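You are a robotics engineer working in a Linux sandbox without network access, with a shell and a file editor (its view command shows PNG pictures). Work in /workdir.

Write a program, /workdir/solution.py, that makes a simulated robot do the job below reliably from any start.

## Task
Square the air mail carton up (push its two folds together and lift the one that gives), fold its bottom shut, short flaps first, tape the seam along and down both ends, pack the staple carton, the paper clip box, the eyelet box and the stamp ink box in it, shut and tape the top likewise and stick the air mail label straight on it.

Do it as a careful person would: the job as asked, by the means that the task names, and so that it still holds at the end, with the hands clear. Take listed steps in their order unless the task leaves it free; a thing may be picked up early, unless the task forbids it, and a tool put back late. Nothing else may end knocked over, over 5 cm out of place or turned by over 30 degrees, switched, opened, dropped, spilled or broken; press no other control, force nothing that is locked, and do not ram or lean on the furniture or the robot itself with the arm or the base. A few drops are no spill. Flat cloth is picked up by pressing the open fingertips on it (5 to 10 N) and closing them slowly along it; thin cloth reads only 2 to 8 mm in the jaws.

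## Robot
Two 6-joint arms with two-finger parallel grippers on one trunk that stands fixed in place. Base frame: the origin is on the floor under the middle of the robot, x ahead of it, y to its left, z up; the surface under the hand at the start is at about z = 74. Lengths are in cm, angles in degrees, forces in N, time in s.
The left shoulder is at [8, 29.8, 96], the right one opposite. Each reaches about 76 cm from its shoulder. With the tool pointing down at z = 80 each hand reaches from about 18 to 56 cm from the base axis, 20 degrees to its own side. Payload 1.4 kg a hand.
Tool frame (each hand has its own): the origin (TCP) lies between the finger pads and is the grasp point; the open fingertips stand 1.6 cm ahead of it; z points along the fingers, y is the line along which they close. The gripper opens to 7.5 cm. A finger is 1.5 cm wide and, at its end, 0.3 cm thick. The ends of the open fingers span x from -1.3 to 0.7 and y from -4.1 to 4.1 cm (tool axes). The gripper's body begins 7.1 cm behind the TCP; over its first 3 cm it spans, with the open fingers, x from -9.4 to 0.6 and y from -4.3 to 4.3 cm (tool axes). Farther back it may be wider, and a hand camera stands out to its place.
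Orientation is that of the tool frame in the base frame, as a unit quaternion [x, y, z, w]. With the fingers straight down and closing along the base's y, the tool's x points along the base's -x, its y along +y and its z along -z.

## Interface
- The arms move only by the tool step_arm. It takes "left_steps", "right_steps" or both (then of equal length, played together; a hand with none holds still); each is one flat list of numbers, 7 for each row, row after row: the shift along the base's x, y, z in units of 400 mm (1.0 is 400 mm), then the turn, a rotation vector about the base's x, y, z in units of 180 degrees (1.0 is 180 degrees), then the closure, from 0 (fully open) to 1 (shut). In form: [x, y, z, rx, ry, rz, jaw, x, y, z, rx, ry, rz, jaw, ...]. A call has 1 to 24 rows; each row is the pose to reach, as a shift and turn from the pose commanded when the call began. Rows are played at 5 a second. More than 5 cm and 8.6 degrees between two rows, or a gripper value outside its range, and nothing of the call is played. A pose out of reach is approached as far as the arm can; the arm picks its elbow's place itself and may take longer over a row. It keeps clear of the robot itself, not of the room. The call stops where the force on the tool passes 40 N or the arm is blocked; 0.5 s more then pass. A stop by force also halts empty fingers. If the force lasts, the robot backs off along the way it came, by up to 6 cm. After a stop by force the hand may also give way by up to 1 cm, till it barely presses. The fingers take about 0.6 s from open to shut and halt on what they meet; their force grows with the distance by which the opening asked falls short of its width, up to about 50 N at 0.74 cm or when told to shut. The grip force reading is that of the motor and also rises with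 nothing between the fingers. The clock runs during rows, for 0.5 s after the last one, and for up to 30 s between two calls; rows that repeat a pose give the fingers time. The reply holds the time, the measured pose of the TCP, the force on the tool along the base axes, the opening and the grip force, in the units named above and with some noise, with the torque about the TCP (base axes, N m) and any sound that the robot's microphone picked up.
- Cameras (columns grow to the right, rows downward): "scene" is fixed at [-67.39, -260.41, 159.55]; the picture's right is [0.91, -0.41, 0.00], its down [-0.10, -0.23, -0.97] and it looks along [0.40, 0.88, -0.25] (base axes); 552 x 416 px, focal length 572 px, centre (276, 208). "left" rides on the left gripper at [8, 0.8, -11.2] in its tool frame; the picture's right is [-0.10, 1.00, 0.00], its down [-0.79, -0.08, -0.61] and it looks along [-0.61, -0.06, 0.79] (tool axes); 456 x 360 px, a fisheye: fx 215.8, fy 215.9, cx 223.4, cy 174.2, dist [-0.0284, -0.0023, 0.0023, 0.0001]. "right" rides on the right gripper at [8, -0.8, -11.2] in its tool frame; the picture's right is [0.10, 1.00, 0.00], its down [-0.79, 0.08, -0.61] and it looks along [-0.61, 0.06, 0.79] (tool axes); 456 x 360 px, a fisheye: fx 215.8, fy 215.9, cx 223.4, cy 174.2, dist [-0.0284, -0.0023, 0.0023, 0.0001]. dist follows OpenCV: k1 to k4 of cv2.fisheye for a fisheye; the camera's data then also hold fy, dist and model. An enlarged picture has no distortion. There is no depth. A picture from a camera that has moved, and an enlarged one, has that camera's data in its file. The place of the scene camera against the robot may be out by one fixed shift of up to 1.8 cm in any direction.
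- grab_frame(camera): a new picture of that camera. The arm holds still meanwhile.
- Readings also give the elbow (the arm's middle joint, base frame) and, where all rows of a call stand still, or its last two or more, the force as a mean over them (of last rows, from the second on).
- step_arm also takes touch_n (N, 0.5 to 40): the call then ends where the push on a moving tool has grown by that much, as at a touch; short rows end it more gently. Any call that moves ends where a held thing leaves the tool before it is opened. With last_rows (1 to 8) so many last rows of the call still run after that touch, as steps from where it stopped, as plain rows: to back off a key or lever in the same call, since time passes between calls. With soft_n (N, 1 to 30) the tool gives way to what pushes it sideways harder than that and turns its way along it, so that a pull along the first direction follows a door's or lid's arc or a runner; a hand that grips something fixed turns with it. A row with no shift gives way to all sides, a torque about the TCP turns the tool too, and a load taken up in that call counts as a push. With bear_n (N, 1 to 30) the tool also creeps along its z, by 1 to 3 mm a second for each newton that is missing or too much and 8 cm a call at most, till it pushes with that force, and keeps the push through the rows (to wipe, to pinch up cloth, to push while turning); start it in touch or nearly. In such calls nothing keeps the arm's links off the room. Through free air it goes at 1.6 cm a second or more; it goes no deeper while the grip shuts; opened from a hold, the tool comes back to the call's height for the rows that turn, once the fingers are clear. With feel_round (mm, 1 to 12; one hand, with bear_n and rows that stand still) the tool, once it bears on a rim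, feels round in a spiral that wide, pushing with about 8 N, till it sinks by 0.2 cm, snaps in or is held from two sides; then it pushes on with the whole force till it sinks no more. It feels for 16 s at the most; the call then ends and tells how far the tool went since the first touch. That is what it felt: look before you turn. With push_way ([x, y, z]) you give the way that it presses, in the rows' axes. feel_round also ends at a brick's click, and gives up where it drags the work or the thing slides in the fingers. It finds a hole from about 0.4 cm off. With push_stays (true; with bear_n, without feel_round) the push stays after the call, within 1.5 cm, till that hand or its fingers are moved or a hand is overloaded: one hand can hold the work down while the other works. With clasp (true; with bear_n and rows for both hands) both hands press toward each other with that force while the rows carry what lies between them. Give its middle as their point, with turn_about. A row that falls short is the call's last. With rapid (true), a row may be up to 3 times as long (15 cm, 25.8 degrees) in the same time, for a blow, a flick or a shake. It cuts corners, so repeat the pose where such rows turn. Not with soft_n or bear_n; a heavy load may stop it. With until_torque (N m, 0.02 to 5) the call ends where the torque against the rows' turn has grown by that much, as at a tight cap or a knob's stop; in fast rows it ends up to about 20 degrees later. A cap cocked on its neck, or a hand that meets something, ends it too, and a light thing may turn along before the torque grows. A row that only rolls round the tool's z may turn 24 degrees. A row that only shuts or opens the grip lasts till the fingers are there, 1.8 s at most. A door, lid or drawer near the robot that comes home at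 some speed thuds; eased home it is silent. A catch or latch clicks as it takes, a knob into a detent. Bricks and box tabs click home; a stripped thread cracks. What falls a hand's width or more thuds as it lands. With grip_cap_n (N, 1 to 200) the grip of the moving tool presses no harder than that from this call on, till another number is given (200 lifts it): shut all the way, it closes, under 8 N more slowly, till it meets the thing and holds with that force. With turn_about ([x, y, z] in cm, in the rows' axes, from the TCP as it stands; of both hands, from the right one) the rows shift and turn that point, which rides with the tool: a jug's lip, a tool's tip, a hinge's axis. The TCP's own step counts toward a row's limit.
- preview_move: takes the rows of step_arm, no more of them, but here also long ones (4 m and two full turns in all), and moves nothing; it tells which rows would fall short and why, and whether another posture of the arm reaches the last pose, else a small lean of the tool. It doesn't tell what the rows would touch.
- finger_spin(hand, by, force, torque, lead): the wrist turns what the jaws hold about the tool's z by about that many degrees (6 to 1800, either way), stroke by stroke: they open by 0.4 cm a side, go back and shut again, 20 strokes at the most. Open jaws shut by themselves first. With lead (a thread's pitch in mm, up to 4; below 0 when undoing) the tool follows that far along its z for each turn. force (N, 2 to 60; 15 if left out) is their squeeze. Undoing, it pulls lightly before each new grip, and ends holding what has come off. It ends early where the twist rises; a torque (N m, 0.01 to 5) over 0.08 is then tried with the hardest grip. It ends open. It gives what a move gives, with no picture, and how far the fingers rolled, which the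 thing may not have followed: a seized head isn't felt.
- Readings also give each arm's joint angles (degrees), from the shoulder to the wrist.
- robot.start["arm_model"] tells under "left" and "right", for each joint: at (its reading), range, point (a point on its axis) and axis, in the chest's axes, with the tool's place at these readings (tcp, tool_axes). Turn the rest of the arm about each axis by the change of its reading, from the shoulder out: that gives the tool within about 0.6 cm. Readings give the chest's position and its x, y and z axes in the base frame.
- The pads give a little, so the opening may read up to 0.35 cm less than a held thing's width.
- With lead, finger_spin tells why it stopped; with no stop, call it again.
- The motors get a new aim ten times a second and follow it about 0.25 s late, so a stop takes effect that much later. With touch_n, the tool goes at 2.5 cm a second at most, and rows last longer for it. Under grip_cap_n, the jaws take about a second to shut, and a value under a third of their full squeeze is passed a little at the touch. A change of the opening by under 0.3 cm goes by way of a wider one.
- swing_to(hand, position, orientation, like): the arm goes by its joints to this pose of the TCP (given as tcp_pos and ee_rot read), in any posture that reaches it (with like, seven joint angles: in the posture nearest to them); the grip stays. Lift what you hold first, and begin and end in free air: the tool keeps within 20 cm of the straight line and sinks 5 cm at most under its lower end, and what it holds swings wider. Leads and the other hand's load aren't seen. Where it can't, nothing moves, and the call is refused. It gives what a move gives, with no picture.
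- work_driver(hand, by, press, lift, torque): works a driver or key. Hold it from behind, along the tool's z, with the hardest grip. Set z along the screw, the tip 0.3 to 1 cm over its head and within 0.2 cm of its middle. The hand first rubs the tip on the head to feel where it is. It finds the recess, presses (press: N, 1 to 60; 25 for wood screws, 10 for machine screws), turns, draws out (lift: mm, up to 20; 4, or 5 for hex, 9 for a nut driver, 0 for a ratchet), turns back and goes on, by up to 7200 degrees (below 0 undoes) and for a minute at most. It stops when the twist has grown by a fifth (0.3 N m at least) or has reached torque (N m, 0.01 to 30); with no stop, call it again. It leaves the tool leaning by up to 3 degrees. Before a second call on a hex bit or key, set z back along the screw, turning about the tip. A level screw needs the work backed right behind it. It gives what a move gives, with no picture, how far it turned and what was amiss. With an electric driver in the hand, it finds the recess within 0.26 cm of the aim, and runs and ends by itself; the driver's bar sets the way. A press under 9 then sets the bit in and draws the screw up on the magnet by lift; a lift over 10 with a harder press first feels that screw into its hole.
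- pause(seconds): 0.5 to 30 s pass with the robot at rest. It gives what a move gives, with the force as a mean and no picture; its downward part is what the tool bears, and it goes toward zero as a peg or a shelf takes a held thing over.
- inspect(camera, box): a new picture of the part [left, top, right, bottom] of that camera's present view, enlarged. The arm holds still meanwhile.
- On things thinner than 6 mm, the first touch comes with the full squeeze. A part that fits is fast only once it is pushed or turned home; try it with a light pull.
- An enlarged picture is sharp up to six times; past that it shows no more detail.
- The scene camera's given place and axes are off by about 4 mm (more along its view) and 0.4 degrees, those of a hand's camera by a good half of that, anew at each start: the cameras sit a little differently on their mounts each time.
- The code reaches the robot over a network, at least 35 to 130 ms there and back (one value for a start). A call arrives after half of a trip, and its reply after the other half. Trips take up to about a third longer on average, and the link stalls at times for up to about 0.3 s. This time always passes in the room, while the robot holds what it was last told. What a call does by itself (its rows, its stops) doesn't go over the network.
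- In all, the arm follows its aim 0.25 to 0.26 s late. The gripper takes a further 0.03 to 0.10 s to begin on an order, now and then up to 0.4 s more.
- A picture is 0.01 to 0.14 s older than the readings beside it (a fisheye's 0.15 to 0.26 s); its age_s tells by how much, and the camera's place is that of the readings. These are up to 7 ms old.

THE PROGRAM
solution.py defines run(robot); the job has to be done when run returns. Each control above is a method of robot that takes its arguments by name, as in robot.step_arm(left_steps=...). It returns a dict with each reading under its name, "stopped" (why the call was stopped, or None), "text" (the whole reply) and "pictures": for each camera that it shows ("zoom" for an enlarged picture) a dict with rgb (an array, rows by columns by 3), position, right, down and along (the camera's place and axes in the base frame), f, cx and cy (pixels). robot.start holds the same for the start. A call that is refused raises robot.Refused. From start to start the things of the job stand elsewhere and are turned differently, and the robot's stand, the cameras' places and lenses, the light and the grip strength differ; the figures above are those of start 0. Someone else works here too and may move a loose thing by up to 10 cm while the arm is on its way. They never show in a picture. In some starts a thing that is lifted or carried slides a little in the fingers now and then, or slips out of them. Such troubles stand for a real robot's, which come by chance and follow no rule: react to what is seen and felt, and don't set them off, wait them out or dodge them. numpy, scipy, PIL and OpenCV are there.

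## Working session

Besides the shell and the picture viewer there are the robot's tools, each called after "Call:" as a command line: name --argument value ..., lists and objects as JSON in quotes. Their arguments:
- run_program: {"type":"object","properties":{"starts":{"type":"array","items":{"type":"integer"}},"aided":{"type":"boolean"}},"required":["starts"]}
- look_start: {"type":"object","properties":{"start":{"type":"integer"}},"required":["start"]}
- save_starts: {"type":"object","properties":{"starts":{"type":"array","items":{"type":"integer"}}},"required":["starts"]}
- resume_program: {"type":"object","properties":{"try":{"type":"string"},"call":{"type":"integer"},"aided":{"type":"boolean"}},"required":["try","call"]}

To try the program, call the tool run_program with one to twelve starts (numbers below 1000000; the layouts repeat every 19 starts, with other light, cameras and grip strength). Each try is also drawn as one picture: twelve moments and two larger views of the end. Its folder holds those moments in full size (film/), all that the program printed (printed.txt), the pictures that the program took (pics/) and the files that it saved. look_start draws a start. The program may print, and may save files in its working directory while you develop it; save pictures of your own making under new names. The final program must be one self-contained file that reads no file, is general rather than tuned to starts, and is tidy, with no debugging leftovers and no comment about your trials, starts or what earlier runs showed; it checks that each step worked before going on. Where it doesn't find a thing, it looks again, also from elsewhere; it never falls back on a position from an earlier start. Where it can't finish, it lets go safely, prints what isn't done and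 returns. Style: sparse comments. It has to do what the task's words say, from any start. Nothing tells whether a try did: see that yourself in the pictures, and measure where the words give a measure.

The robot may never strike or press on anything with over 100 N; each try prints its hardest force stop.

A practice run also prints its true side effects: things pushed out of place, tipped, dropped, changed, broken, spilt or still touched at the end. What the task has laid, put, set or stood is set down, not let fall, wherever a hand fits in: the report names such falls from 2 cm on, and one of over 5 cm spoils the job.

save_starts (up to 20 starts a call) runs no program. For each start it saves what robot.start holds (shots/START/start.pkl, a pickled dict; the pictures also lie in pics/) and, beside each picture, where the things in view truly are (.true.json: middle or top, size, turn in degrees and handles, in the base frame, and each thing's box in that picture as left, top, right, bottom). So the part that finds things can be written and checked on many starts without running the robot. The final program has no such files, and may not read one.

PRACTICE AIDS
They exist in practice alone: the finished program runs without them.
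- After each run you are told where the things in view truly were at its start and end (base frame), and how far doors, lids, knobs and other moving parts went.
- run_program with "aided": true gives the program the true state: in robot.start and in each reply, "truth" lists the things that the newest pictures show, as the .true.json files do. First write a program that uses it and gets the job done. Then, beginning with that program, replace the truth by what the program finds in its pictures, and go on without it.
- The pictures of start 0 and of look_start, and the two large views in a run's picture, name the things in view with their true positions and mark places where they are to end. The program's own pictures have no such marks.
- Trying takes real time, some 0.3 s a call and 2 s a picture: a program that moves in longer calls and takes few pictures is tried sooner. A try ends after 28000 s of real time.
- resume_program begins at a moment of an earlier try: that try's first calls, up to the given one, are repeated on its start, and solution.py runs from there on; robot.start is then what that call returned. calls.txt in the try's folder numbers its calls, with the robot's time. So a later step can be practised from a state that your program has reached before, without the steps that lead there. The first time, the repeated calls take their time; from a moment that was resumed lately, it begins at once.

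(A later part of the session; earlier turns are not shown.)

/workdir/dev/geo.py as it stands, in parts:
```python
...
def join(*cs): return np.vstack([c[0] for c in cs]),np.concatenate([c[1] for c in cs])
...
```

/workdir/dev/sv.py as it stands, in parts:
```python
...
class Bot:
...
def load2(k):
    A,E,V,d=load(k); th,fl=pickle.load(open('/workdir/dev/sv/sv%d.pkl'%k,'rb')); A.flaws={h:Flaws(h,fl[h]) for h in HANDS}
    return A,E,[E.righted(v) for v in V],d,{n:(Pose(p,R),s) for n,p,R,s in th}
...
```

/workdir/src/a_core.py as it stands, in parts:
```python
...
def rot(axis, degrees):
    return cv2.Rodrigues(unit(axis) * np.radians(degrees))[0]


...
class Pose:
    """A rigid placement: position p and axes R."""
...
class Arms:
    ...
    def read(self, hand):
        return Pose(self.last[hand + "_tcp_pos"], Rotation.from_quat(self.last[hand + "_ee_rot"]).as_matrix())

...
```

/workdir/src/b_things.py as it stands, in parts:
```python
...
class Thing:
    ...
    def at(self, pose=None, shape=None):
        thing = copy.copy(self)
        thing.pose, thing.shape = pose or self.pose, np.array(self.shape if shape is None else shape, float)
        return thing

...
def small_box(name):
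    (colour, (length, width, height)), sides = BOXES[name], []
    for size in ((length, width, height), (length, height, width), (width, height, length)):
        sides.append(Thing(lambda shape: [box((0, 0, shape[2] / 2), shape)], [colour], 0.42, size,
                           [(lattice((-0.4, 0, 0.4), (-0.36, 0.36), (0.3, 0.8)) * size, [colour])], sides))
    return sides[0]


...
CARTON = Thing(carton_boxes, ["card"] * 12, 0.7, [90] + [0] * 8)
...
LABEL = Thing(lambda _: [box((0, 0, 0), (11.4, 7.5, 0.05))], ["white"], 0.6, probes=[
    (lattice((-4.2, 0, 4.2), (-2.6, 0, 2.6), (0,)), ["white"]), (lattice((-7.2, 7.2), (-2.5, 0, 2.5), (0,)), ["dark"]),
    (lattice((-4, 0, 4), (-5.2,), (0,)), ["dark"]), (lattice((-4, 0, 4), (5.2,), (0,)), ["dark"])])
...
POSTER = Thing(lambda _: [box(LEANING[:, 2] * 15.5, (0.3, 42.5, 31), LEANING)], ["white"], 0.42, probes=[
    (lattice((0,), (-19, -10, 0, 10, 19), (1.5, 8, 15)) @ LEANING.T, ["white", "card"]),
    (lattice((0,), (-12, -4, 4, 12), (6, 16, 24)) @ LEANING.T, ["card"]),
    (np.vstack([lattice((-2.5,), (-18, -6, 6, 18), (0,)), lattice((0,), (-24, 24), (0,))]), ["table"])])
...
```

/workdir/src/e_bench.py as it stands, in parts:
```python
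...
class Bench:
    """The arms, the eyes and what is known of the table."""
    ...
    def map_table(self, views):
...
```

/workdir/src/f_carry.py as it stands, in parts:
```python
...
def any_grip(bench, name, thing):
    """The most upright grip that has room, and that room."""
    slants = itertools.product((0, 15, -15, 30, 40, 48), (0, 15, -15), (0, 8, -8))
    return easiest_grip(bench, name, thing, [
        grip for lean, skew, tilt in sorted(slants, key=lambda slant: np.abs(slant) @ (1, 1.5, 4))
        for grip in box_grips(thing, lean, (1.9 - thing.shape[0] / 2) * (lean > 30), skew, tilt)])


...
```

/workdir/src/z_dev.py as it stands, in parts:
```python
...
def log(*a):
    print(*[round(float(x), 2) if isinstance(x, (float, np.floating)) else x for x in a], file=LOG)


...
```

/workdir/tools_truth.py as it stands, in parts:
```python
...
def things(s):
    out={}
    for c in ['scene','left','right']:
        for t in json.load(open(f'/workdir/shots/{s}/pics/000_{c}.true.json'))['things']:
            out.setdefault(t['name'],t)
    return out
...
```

```bash
cd /workdir && cat src/c_room.py && grep -n "out of reach" runs/055_start139/log.txt | cut -c1-400; cat dev/dry.py
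```

```text
# ---------------------------------------------------------------- keeping clear of things

def beads(a, b, radius, count):
    return np.column_stack([np.linspace(a, b, count), np.full(count, radius)])


def placed(pose, balls):
    return np.column_stack([pose @ balls[:, :3], balls[:, 3]])


@functools.cache
def hand_balls(hand, opening):
    """The gripper as balls (x, y, z, radius) in the tool frame; the first six are its camera."""
    balls = [[(8.5, 0.8 * SIDE[hand], -11.9, 1.9)], beads((0, 0, -11.9), (6, 0.8 * SIDE[hand], -11.9), 0.9, 5),
             beads((-4.4, 0, -10), (-4.4, 0, -17), 3.1, 3)]
    for side in (-1, 0, 1):
        balls.append(beads((-7.8, 2.7 * side, -8.3), (-0.9, 2.7 * side, -8.3), 2.0, 3))
    for side in (-1, 1):
        for z, flare, thick, count in ((1.3, -0.9, 0.3, 2), (0, -1.9, 0.5, 2), (-1.5, -3.1, 0.7, 3), (-3, -4.9, 1.4, 4),
                                       (-4.4, -7.5, 2.1, 4), (-6, -9.3, 3.2, 4)):
            y, r = side * (opening + thick) / 2, max(thick / 2, 0.3)
            balls.append(beads((0.65 - r, y, z), (flare + r, y, z), r, count))
    return np.vstack(balls)


def arm_balls(hand, pose, opening=0.0):
    """The upper arm (six balls), forearm, wrist and gripper as balls in the base frame."""
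    _, (_, shoulder, elbow, knuckle, wrist, _), axes = chain(hand, joints(hand, pose)[0])
    bend = knuckle - rot(axes[2], FORE_BEND) @ unit(knuckle - elbow) * 24.5
    return np.vstack([beads(shoulder, elbow, 4.2, 6), beads(bend, knuckle, 3.8, 8),
                      beads(wrist, wrist + 5 * axes[4], 3.5, 3), placed(pose, hand_balls(hand, round(opening, 1)))])


def apart(a, b):
    return (cdist(a[:, :3], b[:, :3]) - a[:, None, 3] - b[:, 3]).min()


def clear_of(balls, boxes):
    half = np.linalg.norm(boxes[:, :, :3], axis=1)
    out = np.abs((balls[:, :3] - boxes[:, None, :, 3]) @ (boxes[:, :, :3] / half[:, None])) - half[:, None]
    return (np.linalg.norm(np.maximum(out, 0), axis=2) + np.minimum(out.max(axis=2), 0) - balls[:, 3]).min()


def by_joints(hand, poses, count):
    """So many poses, evenly spread along the joints' straight way through the given ones."""
    q = np.array([joints(hand, pose)[0] for pose in poses])
    along = np.cumsum([0, *np.abs(np.diff(q, axis=0) * (1, 1, 1, 0.7, 0.6, 0.4)).max(axis=1) + 1e-6])
    marks = np.linspace(0, along[-1], count + 1)[1:]
    return [chain(hand, row)[0] for row in np.column_stack([np.interp(marks, along, column) for column in q.T])]


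def facing(hand, yaw, pitch, swing=0.0, roll=0.0):
    """Tool axes: pitched down from the yaw, swung toward the other hand, and rolled."""
    return rot(Z, yaw) @ rot(Y, pitch) @ rot(Z, -SIDE[hand] * swing) @ frame(X, -Z) @ rot(Z, SIDE[hand] * roll)


def stance(hand, x, y, z, yaw, pitch, swing=0.0, roll=0.0):
    """A pose given for the left hand, mirrored for the right."""
    return Pose((x, SIDE[hand] * y, z), facing(hand, SIDE[hand] * yaw, pitch, swing, roll))


def leaning(yaw, lean, roll=0.0):
    """Tool axes for a hand whose body leans toward the yaw."""
    return down(yaw + 180, lean) @ rot(Z, roll)


HOME = {h: stance(h, 30, 36, 101, 0, 78) for h in HANDS}
FIXTURES = np.array([box((2, 0, 81.5), (28, 90, 7)), box((-7, 0, 110), (14, 14, 50))])
NOTHING = np.zeros((0, 4))


class Room:
    """What stands about, and how the hands get past it."""

    def __init__(self, arms):
        self.arms, self.things = arms, {}
        self.held = {h: NOTHING for h in HANDS}
        self.fixed = {"table": [box((50, 0, 78), (64, 200, 8))], "walls": [box((56, 0, 95), (2, 200, 60), LEANING)]}

    def obstacles(self, but=()):
        boxes = {**self.fixed, **{name: thing.boxes() for name, thing in self.things.items()}}
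        return np.concatenate([FIXTURES] + [boxes[name] for name in boxes if name not in but])

    def balls(self, hand, pose, opening=None):
        opening = self.arms.opening[hand] if opening is None else opening
        return np.vstack([arm_balls(hand, pose, opening), placed(pose, self.held[hand])])

    def gap(self, hand, pose, obstacles, opening=None):
        balls = self.balls(hand, pose, opening)
        return min(clear_of(balls[6:], obstacles), apart(balls[17:], balls[:6]) - 1)

    def ease(self, hand, path, obstacles, opening=None):
        """The least room that the hand has on this path: to things in cm, to its joints' stops in 8 degrees."""
        poses = [w[0] if isinstance(w, tuple) else w for w in path]
        least = min(margin(hand, pose) for pose in poses) / 8
        return least if least < 0 else min(least, *(self.gap(hand, pose, obstacles, opening) for pose in poses))

    def easiest(self, hand, options, path, but=(), opening=None, enough=2.5):
        """The first option whose path has room enough, or else the one with most, and its room."""
        obstacles, best = self.obstacles(but), (None, -np.inf)
        for option in options:
            ease = self.ease(hand, path(option), obstacles, opening)
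            if ease > best[1] + 0.05:
                best = option, ease
            if ease >= enough:
                break
        return best

    def ways(self, hand, goal, opening, slack):
        """Ways to the goal that keep clear of the room, the simplest first."""
        start, obstacles = self.arms.want[hand], self.obstacles()
        ends = [(pose, self.gap(hand, pose, obstacles, opening) - 0.3, margin(hand, pose)) for pose in (start, goal)]
        least = min(8, ends[0][2] - 1, ends[1][2] - 1) - 3 * slack

        def free(pose):
            wanted = min(3.0, *(gap + 0.25 * pose.gap(end)[0] for end, gap, _ in ends)) - slack
            return margin(hand, pose) > least and self.gap(hand, pose, obstacles, opening) > wanted

        def offs(pose):
            near = [pose.shifted(by) for by in (7 * Z, 13 * Z, -7 * pose.R[:, 2], 8 * SIDE[hand] * Y + 5 * Z)]
            return [[]] + [[off] for off in near if all(free(p) for p in by_joints(hand, [pose, off], 3))]

        pairs = [(a, b) for a in offs(start) for b in offs(goal)]
        vias = sorted((a + middle + b for a, b in pairs for middle in ([], [HOME[hand]])), key=len)
        dice = np.random.default_rng(0)
        between = (joints(hand, start)[0] + joints(hand, goal)[0]) / 2
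        for k in range(len(vias) + 150):
            if k >= len(vias):
                a, b = pairs[dice.integers(len(pairs))]
                q = np.clip(between + dice.normal((0, -15, 0, -10, 0, 0), (25, 15, 20, 25, 25, 30)), *LIMITS.T)
                vias.append(a + [chain(hand, q)[0]] + b)
            if all(free(pose) for pose in vias[k]):
                way = by_joints(hand, [start] + vias[k] + [goal], 20)
                if all(free(way[i]) for i in np.argsort(np.arange(20) * 7 % 20)):
                    yield way

    def travel(self, left=None, right=None, opening=None, **options):
        """Takes the hands to these poses through free air, by another way if they are stopped."""
        goals = {h: goal for h, goal in zip(HANDS, (left, right)) if goal is not None}
        asked = opening if isinstance(opening, dict) else {h: opening for h in goals}
        for skip in range(3):
            moves = next(filter(None, (self.route(goals, asked, skip, slack) for slack in (0, 0.8, 1.6, 2.4))), None)
            if not moves:
                raise Failed("there is no free way for the hands")
            if not any(self.arms.move(**paths, opening=asked, **options) for paths in moves):
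                for h in goals:
                    if self.arms.astray(h) and not len(self.held[h]):
                        self.arms.regain(h)
                return
        raise Failed("the hands are held up on their way")

    def route(self, goals, asked, skip, slack):
        """The moves, of both hands at once or of one after the other, that keep the arms apart."""
        arms = self.arms
        wide = {h: max(arms.opening[h], asked.get(h) or 0) for h in HANDS}
        finders = {h: itertools.islice(self.ways(h, goals[h], wide[h], slack), skip, None) if h in goals else iter([[arms.want[h]]])
                   for h in HANDS}
        first = {h: self.balls(h, arms.want[h], wide[h]) for h in HANDS}
        last = {h: self.balls(h, goals.get(h, arms.want[h]), wide[h]) for h in HANDS}
        wanted = min(2.5, apart(*first.values()) - 0.3, apart(*last.values()) - 0.3) - slack / 2
        found = {h: [] for h in HANDS}
        for _ in range(12):
            for h in HANDS:
                found[h] += [(way, [self.balls(h, p, wide[h]) for p in way]) for way in itertools.islice(finders[h], 1)]
            for (way_l, balls_l), (way_r, balls_r) in itertools.product(found["left"], found["right"]):
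                left, right = {"left": way_l}, {"right": way_r}
                for moves, pairs in (
                        ([left | right], zip(balls_l, balls_r)),
                        ([left, right], [(b, first["right"]) for b in balls_l] + [(last["left"], b) for b in balls_r]),
                        ([right, left], [(first["left"], b) for b in balls_r] + [(b, last["right"]) for b in balls_l])):
                    if (len(moves) > 1 or len(goals) > 1) and all(apart(a, b) > wanted for a, b in pairs):
                        return [paths for paths in moves if paths.keys() <= goals.keys()]
        return None
275:   [309] left hand out of reach, approached as far as the arm can: row 10 (row 10: the arm would meet the robot's body; short by 0.4 cm and 3.0 degrees)
277:   [311] left hand out of reach, approached as far as the arm can: row 1 (row 1: the arm would meet the robot's body; short by 1.1 cm and 7.0 degrees)
279:   [314] left hand out of reach, approached as far as the arm can: row 12 (row 12: the arm would meet the robot's body; short by 0.5 cm and 1.0 degrees)
"""Geometry dry run: perfect arms, vision stubbed. Prints the tightest spots of each step.  dry.py last layouts..."""
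import os,sys
os.makedirs('/tmp/dry_start%d'%os.getpid(),exist_ok=True); os.chdir('/tmp/dry_start%d'%os.getpid())
exec(open('/workdir/dev/sv.py').read()); exec(compile(open('/workdir/src/z_dev.py').read(),'z_dev','exec'))
from scipy.spatial.transform import Rotation as Ro
class Fake:
    class Refused(Exception): pass
    def __init__(s,start): s.start=start; s.s=dict(start,text='',stopped=None); s.n=0; s.t=0
    def step_arm(s,**k):
        for h in HANDS:
            if h+'_steps' in k:
                r=np.array(k[h+'_steps']).reshape(-1,7); n=len(r); assert n<=24
                s.s[h+'_gripper_width']=7.5*(1-r[-1,6]) or HELD[h]
        s.t+=n/5+.6; s.n+=1
        return dict(s.s)
    def pause(s,seconds): s.t+=seconds; s.n+=1; return dict(s.s)
HELD={'left':4.0,'right':2.0}
worst={}
SNAPS.clear()
def dry_move(self,left=None,right=None,**k):
    who=caller().split(':')[0] if not os.environ.get('LINES') else caller()
    trav='travel' in (sys._getframe(1).f_code.co_name,sys._getframe(2).f_code.co_name)
    start=dict(self.want); why=_move(self,left,right,**k); b=BENCH[0]
    paths={h:[w[0] if isinstance(w,tuple) else w for w in (p if isinstance(p,list) else [p])] for h,p in zip(HANDS,(left,right)) if p is not None}
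    if trav: paths={h:p[-1:] for h,p in paths.items()}
    obs={**b.room.fixed,**{n:t.boxes() for n,t in b.things.items() if n!='carton'},'robot':FIXTURES}
    def note(what,v,lim):
        if v<lim: worst[who,what]=min(worst.get((who,what),99),v)
    for i in range(max(map(len,paths.values()))):
        now={h:paths[h][min(i,len(paths[h])-1)] if h in paths else self.want[h] for h in HANDS}
        balls={h:b.room.balls(h,now[h]) for h in HANDS}
        note('arms',apart(*balls.values()),1.5)
        for h in paths:
            if 'carton' in b.things and not who.startswith('put_in'): note(h[0]+'-armcarton',clear_of(balls[h][6:26],b.things['carton'].boxes()),.8)
            note(h[0]+'-margin',margin(h,now[h]),float(os.environ.get('M',10)))
            for n,o in obs.items():
                if who.split(':')[0] in ('take_up','let_go','put_in','drag_box','set_down','open_flat','slide_flat') and (n=='table' or n in b.things and np.linalg.norm(b.things[n].pose@((-21,3,0) if n=='gun' else (0,0,0))-now[h].p)<6 or who.startswith('drag') and n in BOXES): continue
                note(h[0]+'-'+n.split()[0],clear_of(balls[h][6:],np.array(o)),1.5)
    return why
Arms.move=dry_move
Arms.pose=lambda s,h: s.want[h] if hasattr(s,'want') else s.flaws[h].true(s.read(h))
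Bench.see,Bench.seek=_see,_seek
class FakeFit:
    sure=True; share=1.0
def locate(thing,spread,views,*a):
    f=FakeFit(); f.thing=thing
    n=sum(len(v.outline(thing.colours,thing.boxes())[0]) for v in views)
    g=sys._getframe(1)
    while g.f_code.co_name in ('see','seek','hover','<genexpr>'): g=g.f_back
    if n<(60 if len(thing.colours)==12 else 25): worst[g.f_code.co_name,'sees']=min(worst.get((g.f_code.co_name,'sees'),999),n)
    return f
def view(s,h,held=NOTHING):
    r=s.arms.robot; r.t+=.1; r.n+=1; r.pics=getattr(r,'pics',0)+1
    v=copy.copy([w for w in V if w.hand==h][0]); tool=s.arms.want[h]; v.pose=tool@s.mounts[h]
    v.balls=np.vstack([placed(tool,hand_balls(h,round(s.arms.opening[h],1))[6:]+(0,0,0,.6)),np.vstack([arm_balls(OTHER[h],s.arms.want[OTHER[h]],s.arms.opening[OTHER[h]]),held])+(0,0,0,1)])
    return v
Eyes.view=view
holds=lambda bench,hand,width: True
sits_well=lambda *a: True
probed=lambda *a: [0]
def check_flaps(bench,pair):
    bench.look_from(LOOKOUTS[0]); return flaps(bench,pair)
_n=[0]
def in_carton(*a):
    _n[0]+=1; return _n[0]%2==0
seat_in_hand=lambda b: BACKWARD
def taped(b):
    b.look_from(LOOKOUTS[0]); return True
class Fit:
    sure=True; share=1.; count=1
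    def __init__(s,t,*a): s.thing=t[0]
_tp=taping_place
def taping_place(b):
    p=_tp(b); INFO.append('tape'+fmt((*p.p[:2],heading(p.R[:,0])),0)); return p
_lp=label_plan
def label_plan(b):
    r=_lp(b); g,_,lid=r; INFO.append('label skew %.0f pitch %.0f hd %.0f'%(np.degrees(np.arcsin(g.R[1,2])),np.degrees(np.arcsin(abs(g.R[0,1]))),heading(lid.R[:,0]))); return r
INFO=[]
if os.path.exists('/workdir/dev/dry_patch.py'): exec(open('/workdir/dev/dry_patch.py').read())
for k in map(int,sys.argv[2:]):
    A,E,V,d,F=load2(k); bot=Fake(d['start']); b=BENCH[0]=Bench(bot); worst.clear(); INFO.clear(); t0=time.process_time()
    for n,(p,s) in F.items(): b.things[n]=(FLAT_CARTON if n=='carton' else KINDS[n]).at(p)
    b.map_table(V[:8]); b.arms.want=dict(HOME); msg=''
    try:
        for words,step in STEPS[1:int(sys.argv[1])+1]: step(b)
    except Failed as e: msg='FAILED %s: %s @%s'%(words,e,[f.name for f in traceback.extract_tb(e.__traceback__)][2:])
    print(k,'spot %.0f %.0f flat %.0f %.0f'%(*b.spot[:2],*b.flat_spot[:2]),'park',fmt((b.gun_park@ROLL)[:2],0),round(heading(b.gun_park.R[:,0])),'t=%.0f n=%d pics=%d cpu=%.0f'%(bot.t,bot.n,bot.pics,time.process_time()-t0),*INFO,msg)
    by={}
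    if os.environ.get('FROM'): [worst.pop(k) for k in list(worst) if k[0].split(':')[0] in ('open_flat','slide_flat','fold_short','fold_long') and 'arm' in k[1] or k[0] in ('let_go','take_label','dab')]
    for (who,what),v in worst.items(): by.setdefault(who,[]).append('%s %.1f'%(what,v))
    if by: print('    '+'; '.join(w+': '+', '.join(v) for w,v in by.items()),flush=True)
```

```bash
cd /workdir; ls runs/055_start139 | grep -E "^(cp|s_|w_3)" | tail -20
```

```text
cp_1.pkl
cp_2.pkl
cp_3.pkl
cp_4.pkl
cp_5.pkl
cp_6.pkl
cp_7.pkl
s_204_step5.png
w_306_spy_seek_l.pkl
w_307_spy_seek_r.pkl
```

```bash
cd /workdir && cat dev/sv.py | head -60; cat src/b_things.py | sed -n 1,105p; sed -n '/^def checkpoint/,/^def /p;/^def dev_run/,$p' src/z_dev.py
```

```text
import sys,glob,pickle,time
for f in sorted(glob.glob('/workdir/src/[a-y]*.py')): exec(compile(open(f).read(),f,'exec'))
np.set_printoptions(precision=2,suppress=True,linewidth=220)
def true_things(T):
    out={}
    t=T['inside']; y=t['yaw']
    R=np.column_stack([flat(y+180),Z,flat(y+90)])
    out['carton']=CARTON.at(Pose(vec(*t['top'][:2],74.38+7)+4.5*flat(y+90),R),[T['left wall']['now']]+[0]*8)
    t=T['blue tape gun']; R=rot(Z,t['yaw']); out['gun']=GUN.at(Pose(vec(*t['centre'])+R@vec(14.25,-5.3,0),R))
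    t=T['air mail label']; out['label']=LABEL.at(Pose(t['centre'],rot(Z,t['yaw']+90)))
    for n in BOXES:
        if n in T: t=T[n]; out[n]=small_box(n).at(Pose((*t['centre'][:2],74),rot(Z,t['yaw'])))
    return out
class Bot:
    def __init__(s,start): s.start=start
def load(k):
    d=pickle.load(open(glob.glob('/workdir/runs/04[34]_start%d/survey.pkl'%(k+19))[0],'rb'))
    A=Arms(Bot(d['start'])); E=Eyes(A); views=[]
    for v in d['views']:
        pic=dict(v['pic']); pic['rgb']=cv2.imdecode(pic['rgb'],1); h=v['hand']
        w=View(pic,E.casts[h]); w.hand,w.tool,w.others,w.fingers=h,w.pose@E.mounts[h].inv(),v['others'],v['fingers']
        views.append(E.righted(w))
    return A,E,views,d
def draw(v,things,reach=4,k=2):
    im=cv2.resize(v.rgb.astype(np.uint8)[:,:,::-1],None,fx=k,fy=k,interpolation=cv2.INTER_CUBIC)
    for t in things:
        w,l,P,o=v.outline(t.colours,t.boxes(),4)
        if not len(w): continue
        e=v.edges(t.colours[w],P,o,reach)
        for p,x in zip(v.pixels(P),e): cv2.circle(im,tuple(int(a) for a in ((p+.5)*k-.5)*16),16,(0,255,0) if abs(x)<1.2 else (255,0,255) if np.isnan(x) else (0,0,255) if x>99 else (0,255,255),-1,cv2.LINE_AA,4)
    return im
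def sheet(ims,cols,name='/workdir/pics/m.png'):
    ims=list(ims); ims+=[ims[0]*0]*(-len(ims)%cols)
    cv2.imwrite(name,np.vstack([np.hstack(ims[i:i+cols]) for i in range(0,len(ims),cols)]))
def load2(k):
    A,E,V,d=load(k); th,fl=pickle.load(open('/workdir/dev/sv/sv%d.pkl'%k,'rb')); A.flaws={h:Flaws(h,fl[h]) for h in HANDS}
    return A,E,[E.righted(v) for v in V],d,{n:(Pose(p,R),s) for n,p,R,s in th}
PAL={"table":(120,80,40),"card":(90,150,200),"orange":(0,120,255),"yellow":(0,255,255),"green":(0,200,0),"purple":(200,0,150),"red":(0,0,255),"blue":(255,0,0),"white":(255,255,255),"black":(30,30,30)}
def classes(v):
    im=np.full(v.rgb.shape,128,np.uint8)
    for n,c in PAL.items(): im[v.masks[n]>0]=c
    return im
def crop(im,v,p,r=60,k=1):
    u=(v.pixels(np.array(p,float))*k).astype(int); im=np.pad(im,((2000,2000),(2000,2000),(0,0))) if False else cv2.copyMakeBorder(im,r*k,r*k,r*k,r*k,0)
    u=np.clip(u,0,np.array(im.shape[1::-1])-2*r*k); return im[u[1]:u[1]+2*r*k,u[0]:u[0]+2*r*k]
def _unpack(o):
    if isinstance(o,tuple) and o and isinstance(o[0],str):
        if o[0]=="__pose__": return Pose(o[1],o[2])
        if o[0]=="__flaws__": return Flaws(o[1],o[2])
        if o[0]=="__thing__": return (FLAT_CARTON if o[3]=="carton" and o[2][0]<20 else {"carton":CARTON,"gun":GUN,"label":LABEL,"poster":POSTER,**{n:small_box(n) for n in BOXES}}[o[3]]).at(_unpack(o[1]),o[2])
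    if isinstance(o,dict): return {k:_unpack(v) for k,v in o.items()}
    if isinstance(o,(list,tuple)): return type(o)(_unpack(v) for v in o)
    return o
def wfiles(run,pat='*'): return sorted(glob.glob('/workdir/runs/%s/w_%s.pkl'%(run,pat)))
def wload(f):
    d=_unpack(pickle.load(open(f,'rb'))); v=View(dict(d['lens'],rgb=cv2.imdecode(d['lens']['rgb'],1)),d['cast'],d['balls']); v.pose=d['pose']; v.hand=d['hand']; v.d=d; v.name=f.split('/')[-1][2:-4]; v.run=f.split('/')[-2]
    return v
def show(v,k=1,txt=None):
    im=cv2.resize(v.rgb[:,:,::-1],None,fx=k,fy=k,interpolation=cv2.INTER_CUBIC); cv2.putText(im,txt or v.run[4:]+' '+v.name,(2,12),0,.42,(0,255,255),1); return im


# ---------------------------------------------------------------- the things, as sets of boxes

LENGTH, WIDTH, CARD, FLAP = 21.0, 14.0, 0.38, 7.1
ROLL, LEANING = vec(-10.65, 5.95, 0), rot(Y, 28)
BOXES = {"staple carton": ("green", (7.5, 4.5, 3.0)), "stamp ink box": ("purple", (8.5, 3.4, 3.4)),
         "paper clip box": ("red", (7.0, 5.0, 2.4)), "eyelet box": ("yellow", (5.5, 4.0, 2.8))}


def box(middle, size, R=np.eye(3)):
    """A box as the 3 x 4 map of the cube from -1 to 1."""
    return np.column_stack([R * np.array(size) / 2, middle])


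def drum(middle, radius, height, count):
    half = np.pi / count / 2
    return [box(middle, (2 * radius * np.cos(half), 2 * radius * np.sin(half), height), rot(Z, 180 * k / count))
            for k in range(count)]


def carton_boxes(shape):
    """x runs along the seam, z from the bottom to the top.

    Shape: the corners' angle, then the angles of the bottom and of the top flaps, long and short by turns."""
    a, b = vec(-LENGTH / 2, -WIDTH / 2, 0), vec(LENGTH / 2, -WIDTH / 2, 0)
    side = WIDTH * flat(180 - shape[0])
    corners = [a, b, b + side, a + side]
    boxes = []
    for k in range(4):
        along = corners[(k + 1) % 4] - corners[k]
        length = np.linalg.norm(along)
        along = along / length
        out, hinge = vec(along[1], -along[0], 0), 4.65 if k % 2 else 5.05
        middle = corners[k] + along * length / 2 + out * CARD / 2
        boxes.append(box(middle, (length + 0.3, CARD, 2 * hinge), np.column_stack([along, out, Z])))
        for up, angle in ((-Z, shape[1 + k]), (Z, shape[5 + k])):
            c, s = np.cos(np.radians(angle)), np.sin(np.radians(angle))
            way = c * up - s * out
            boxes.append(box(middle + hinge * up + way * FLAP / 2, (length - 0.2, CARD, FLAP),
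                             np.column_stack([along, c * out + s * up, way])))
    return boxes


def gun_boxes(_):
    """Roll, handle and nose. The origin is the roller's middle; x runs from the handle to it and y toward the roll."""
    return drum(ROLL, 5.5, 4.8, 10) + [box((-23.0, 3.15, -0.25), (12.95, 1.9, 2.7)), box((-4, 2.8, 0), (11, 3, 4.8), rot(Z, -35))]


class Thing:
    """A pose, a shape that sets its boxes, the first boxes' colours, and points whose colours tell it from other things.

    It counts as seen where the share "sure" of each colour's outline is found. Its sides are the ways in which it may lie."""

    def __init__(self, build, colours, sure=0.0, shape=(), probes=(), sides=()):
        self.build, self.colours, self.sure, self.probes, self.sides = build, np.array(colours), sure, probes, sides
        self.pose, self.shape = Pose(), np.array(shape, float)

    def at(self, pose=None, shape=None):
        thing = copy.copy(self)
        thing.pose, thing.shape = pose or self.pose, np.array(self.shape if shape is None else shape, float)
        return thing

    def boxes(self):
        boxes = self.pose.R @ np.array(self.build(self.shape))
        boxes[:, :, 3] += self.pose.p
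        return boxes

    def stepped(self, step):
        return self.at(Pose(self.pose.p + step[:3], turn(step[3:6]) @ self.pose.R), self.shape + step[6:])


def lattice(xs, ys, zs):
    return np.array(list(itertools.product(xs, ys, zs)), float)


def small_box(name):
    (colour, (length, width, height)), sides = BOXES[name], []
    for size in ((length, width, height), (length, height, width), (width, height, length)):
        sides.append(Thing(lambda shape: [box((0, 0, shape[2] / 2), shape)], [colour], 0.42, size,
                           [(lattice((-0.4, 0, 0.4), (-0.36, 0.36), (0.3, 0.8)) * size, [colour])], sides))
    return sides[0]


def lies_flat(small):
    return small.shape[2] <= small.shape[1] + 0.01


CARTON = Thing(carton_boxes, ["card"] * 12, 0.7, [90] + [0] * 8)
FLAT_CARTON = Thing(carton_boxes, ["card"] * 12, 0.7, [2] + [0] * 8, [
    (lattice((-22, -15, -7, 1, 8), (-6.3,), (-10, -7, 0, 7, 10)), ["card"]),
    (np.vstack([lattice((-27, 13), (-7,), (-9, 0, 9)), lattice((-20, -7, 6), (-7,), (-15, 15))]), ["table"])])
GUN = Thing(gun_boxes, ["card"] * 10 + ["blue"], 0.25, probes=[
    ([ROLL + 2.4 * Z + 4.4 * flat(a) for a in range(0, 360, 60)], ["orange"]),
    ([ROLL + 2.4 * Z + 1.5 * flat(a) for a in range(0, 360, 120)], ["blue"]),
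    ([ROLL + 2.4 * Z] + [(x, 3.15, 0) for x in (-28, -26, -24, -21, -19)], ["blue"])])
LABEL = Thing(lambda _: [box((0, 0, 0), (11.4, 7.5, 0.05))], ["white"], 0.6, probes=[
    (lattice((-4.2, 0, 4.2), (-2.6, 0, 2.6), (0,)), ["white"]), (lattice((-7.2, 7.2), (-2.5, 0, 2.5), (0,)), ["dark"]),
    (lattice((-4, 0, 4), (-5.2,), (0,)), ["dark"]), (lattice((-4, 0, 4), (5.2,), (0,)), ["dark"])])
FEEDER = Thing(lambda _: [box((2.6, 0, -3.6), (11.8, 12.0, 7.8))], ["black"])
POSTER = Thing(lambda _: [box(LEANING[:, 2] * 15.5, (0.3, 42.5, 31), LEANING)], ["white"], 0.42, probes=[
    (lattice((0,), (-19, -10, 0, 10, 19), (1.5, 8, 15)) @ LEANING.T, ["white", "card"]),
    (lattice((0,), (-12, -4, 4, 12), (6, 16, 24)) @ LEANING.T, ["card"]),
    (np.vstack([lattice((-2.5,), (-18, -6, 6, 18), (0,)), lattice((0,), (-24, 24), (0,))]), ["table"])])
POSTER_STAND = Thing(lambda _: [box((12, 0, 6), (11, 42.5, 12))], ["white"])
def checkpoint(b, k):
    skip = ("robot", "last", "arms", "room", "eyes")
    parts = [{n: v for n, v in vars(o).items() if n not in skip} for o in (b, b.arms, b.room, b.eyes)]
    pickle.dump(pack((parts, b.arms.robot.n, b.arms.robot.truth, SCENE[0], b.arms.robot.t)), open("cp_%d.pkl" % k, "wb"))
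    log("CHECKPOINT", k, "call", b.arms.robot.n, "t=%.0f cpu=%.0f" % (b.arms.robot.t, time.process_time()))


def restore(spy, path):
def dev_run(robot, last=99, resume=None):
    """resume: {start: (run folder, step)}"""
    spy, first = Spy(robot), 0
    if robot.start["time_s"] > 1:
        folder, first = resume[START]
        b = restore(spy, "/workdir/runs/%s/cp_%d.pkl" % (folder, first))
    else:
        b = Bench(spy); SCENE[0] = robot.start["pictures"]["scene"]
    BENCH[0] = b
    try:
        for k, (words, step) in list(enumerate(STEPS))[first:last + 1]:
            log("==== %d %s" % (k, words))
            step(b)
            if k == 0:
                log("near", b.near, "ends", b.left_end, b.right_end, "spot", b.spot)
                for n in b.things: report(b, n)
            if k in (5, 9, 10): snap(middle_of(b.things['carton']) + 2 * Z, 40, 'step%d' % k)
            checkpoint(b, k + 1)
        log("FINISHED")
    except Exception as e:
        log("FAILED", repr(e) if isinstance(e, Failed) else traceback.format_exc())
```

```bash
cd /workdir && cat > /tmp/near.py <<'E'
exec(open('/workdir/dev/sv.py').read())
A,E,V,d,F=load2(6)
b=Bench(Bot(d['start']))
for n,(p,s) in F.items():
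    if n in ('label','poster'): b.things[n]={'label':LABEL,'poster':POSTER}[n].at(p)
b.map_table(V[:8]); print('near',b.near,b.left_end)
b.things['carton']=CARTON.at(Pose((36,2,79.3),rot(Z,90)),[88,90,90,90,90,0,0,0,0])
name=sys.argv[1]
for y in range(16,58,5):
    print('y',y,end=': ')
    for x in range(15,31,2):
        e=[any_grip(b,name,small_box(name).at(Pose((x,y,74),rot(Z,h))))[1] for h in (0,45,90,135)]
        print('x%d'%x,'/'.join('%.0f'%(10*min(v,2)) for v in e),end='  ')
    print(flush=True)
E
time python3 /tmp/near.py "eyelet box"; python3 - <<'E'
import re,glob
for f in sorted(glob.glob('/workdir/runs/055_*/log.txt')):
    t=open(f).read(); print(f.split('/')[-2], re.search(r'near .*',t).group(0)[:60])
E
```

```text
near 15.0 71.0
y 16: x15 -2/-3/-2/-0  x17 1/-0/-1/-2  x19 7/5/-0/-0  x21 2/16/4/-0  x23 -0/18/20/3  x25 -2/16/20/15  x27 -0/13/19/17  x29 -2/12/18/20  
y 21: x15 -0/-5/-0/-5  x17 2/-1/-2/-1  x19 20/7/-0/6  x21 20/20/4/12  x23 20/20/18/13  x25 19/20/20/20  x27 18/20/20/20  x29 20/20/19/20  
y 26: x15 -2/-0/-0/-0  x17 -0/-0/-1/-1  x19 15/7/-0/7  x21 20/20/4/20  x23 20/20/18/20  x25 20/20/20/20  x27 20/20/20/20  x29 20/20/20/20  
y 31: x15 -1/-0/-1/-0  x17 -0/-1/-1/-0  x19 14/7/-0/7  x21 20/20/4/20  x23 20/20/18/20  x25 20/20/20/20  x27 20/20/20/20  x29 20/20/20/20  
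y 36: x15 -0/-0/-1/-0  x17 2/-1/-1/-0  x19 20/6/-2/7  x21 20/19/4/20  x23 18/20/18/20  x25 20/20/20/20  x27 20/20/20/20  x29 20/20/20/20  
y 41: x15 -2/-1/-1/-1  x17 2/-0/-3/-8  x19 20/7/-0/7  x21 20/19/4/20  x23 20/20/18/20  x25 20/20/20/20  x27 20/20/20/20  x29 20/20/20/20  
y 46: x15 -0/15/13/-2  x17 13/20/13/-0  x19 20/20/13/7  x21 20/20/19/20  x23 20/20/20/20  x25 20/20/20/20  x27 20/20/20/19  x29 20/20/20/20  
y 51: x15 20/20/20/20  x17 20/20/20/20  x19 20/20/20/20  x21 20/20/20/20  x23 20/20/20/20  x25 20/20/20/20  x27 20/20/20/20  x29 20/20/20/20  
y 56: x15 20/20/20/20  x17 20/20/20/20  x19 20/20/20/20  x21 20/20/20/20  x23 20/20/20/20  x25 20/20/20/20  x27 20/20/20/20  x29 20/20/20/20  
055_start126 near 20.0 ends 75.0 -65.0 spot [42.  2. 74.]
055_start127 near 16.0 ends 65.0 -74.0 spot [42.  2. 74.]
055_start128 near 25.0 ends 75.0 -65.0 spot [42.  2. 74.]
055_start129 near 15.0 ends 70.0 -70.0 spot [42.  2. 74.]
055_start130 near 25.0 ends 70.0 -70.0 spot [42.  2. 74.]
055_start131 near 20.0 ends 70.0 -70.0 spot [42.  2. 74.]
055_start132 near 25.0 ends 65.0 -75.0 spot [42.  2. 74.]
055_start133 near 20.0 ends 65.0 -75.0 spot [42.  2. 74.]
055_start134 near 18.0 ends 75.0 -65.0 spot [42.  2. 74.]
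055_start137 near 20.0 ends 79.0 -60.0 spot [42.  2. 74.]
055_start138 near 16.0 ends 74.0 -65.0 spot [42.  2. 74.]
055_start139 near 15.0 ends 71.0 -70.0 spot [35.65  2.   74.  ]
real	0m9.534s
user	0m9.613s
sys	0m0.064s
```

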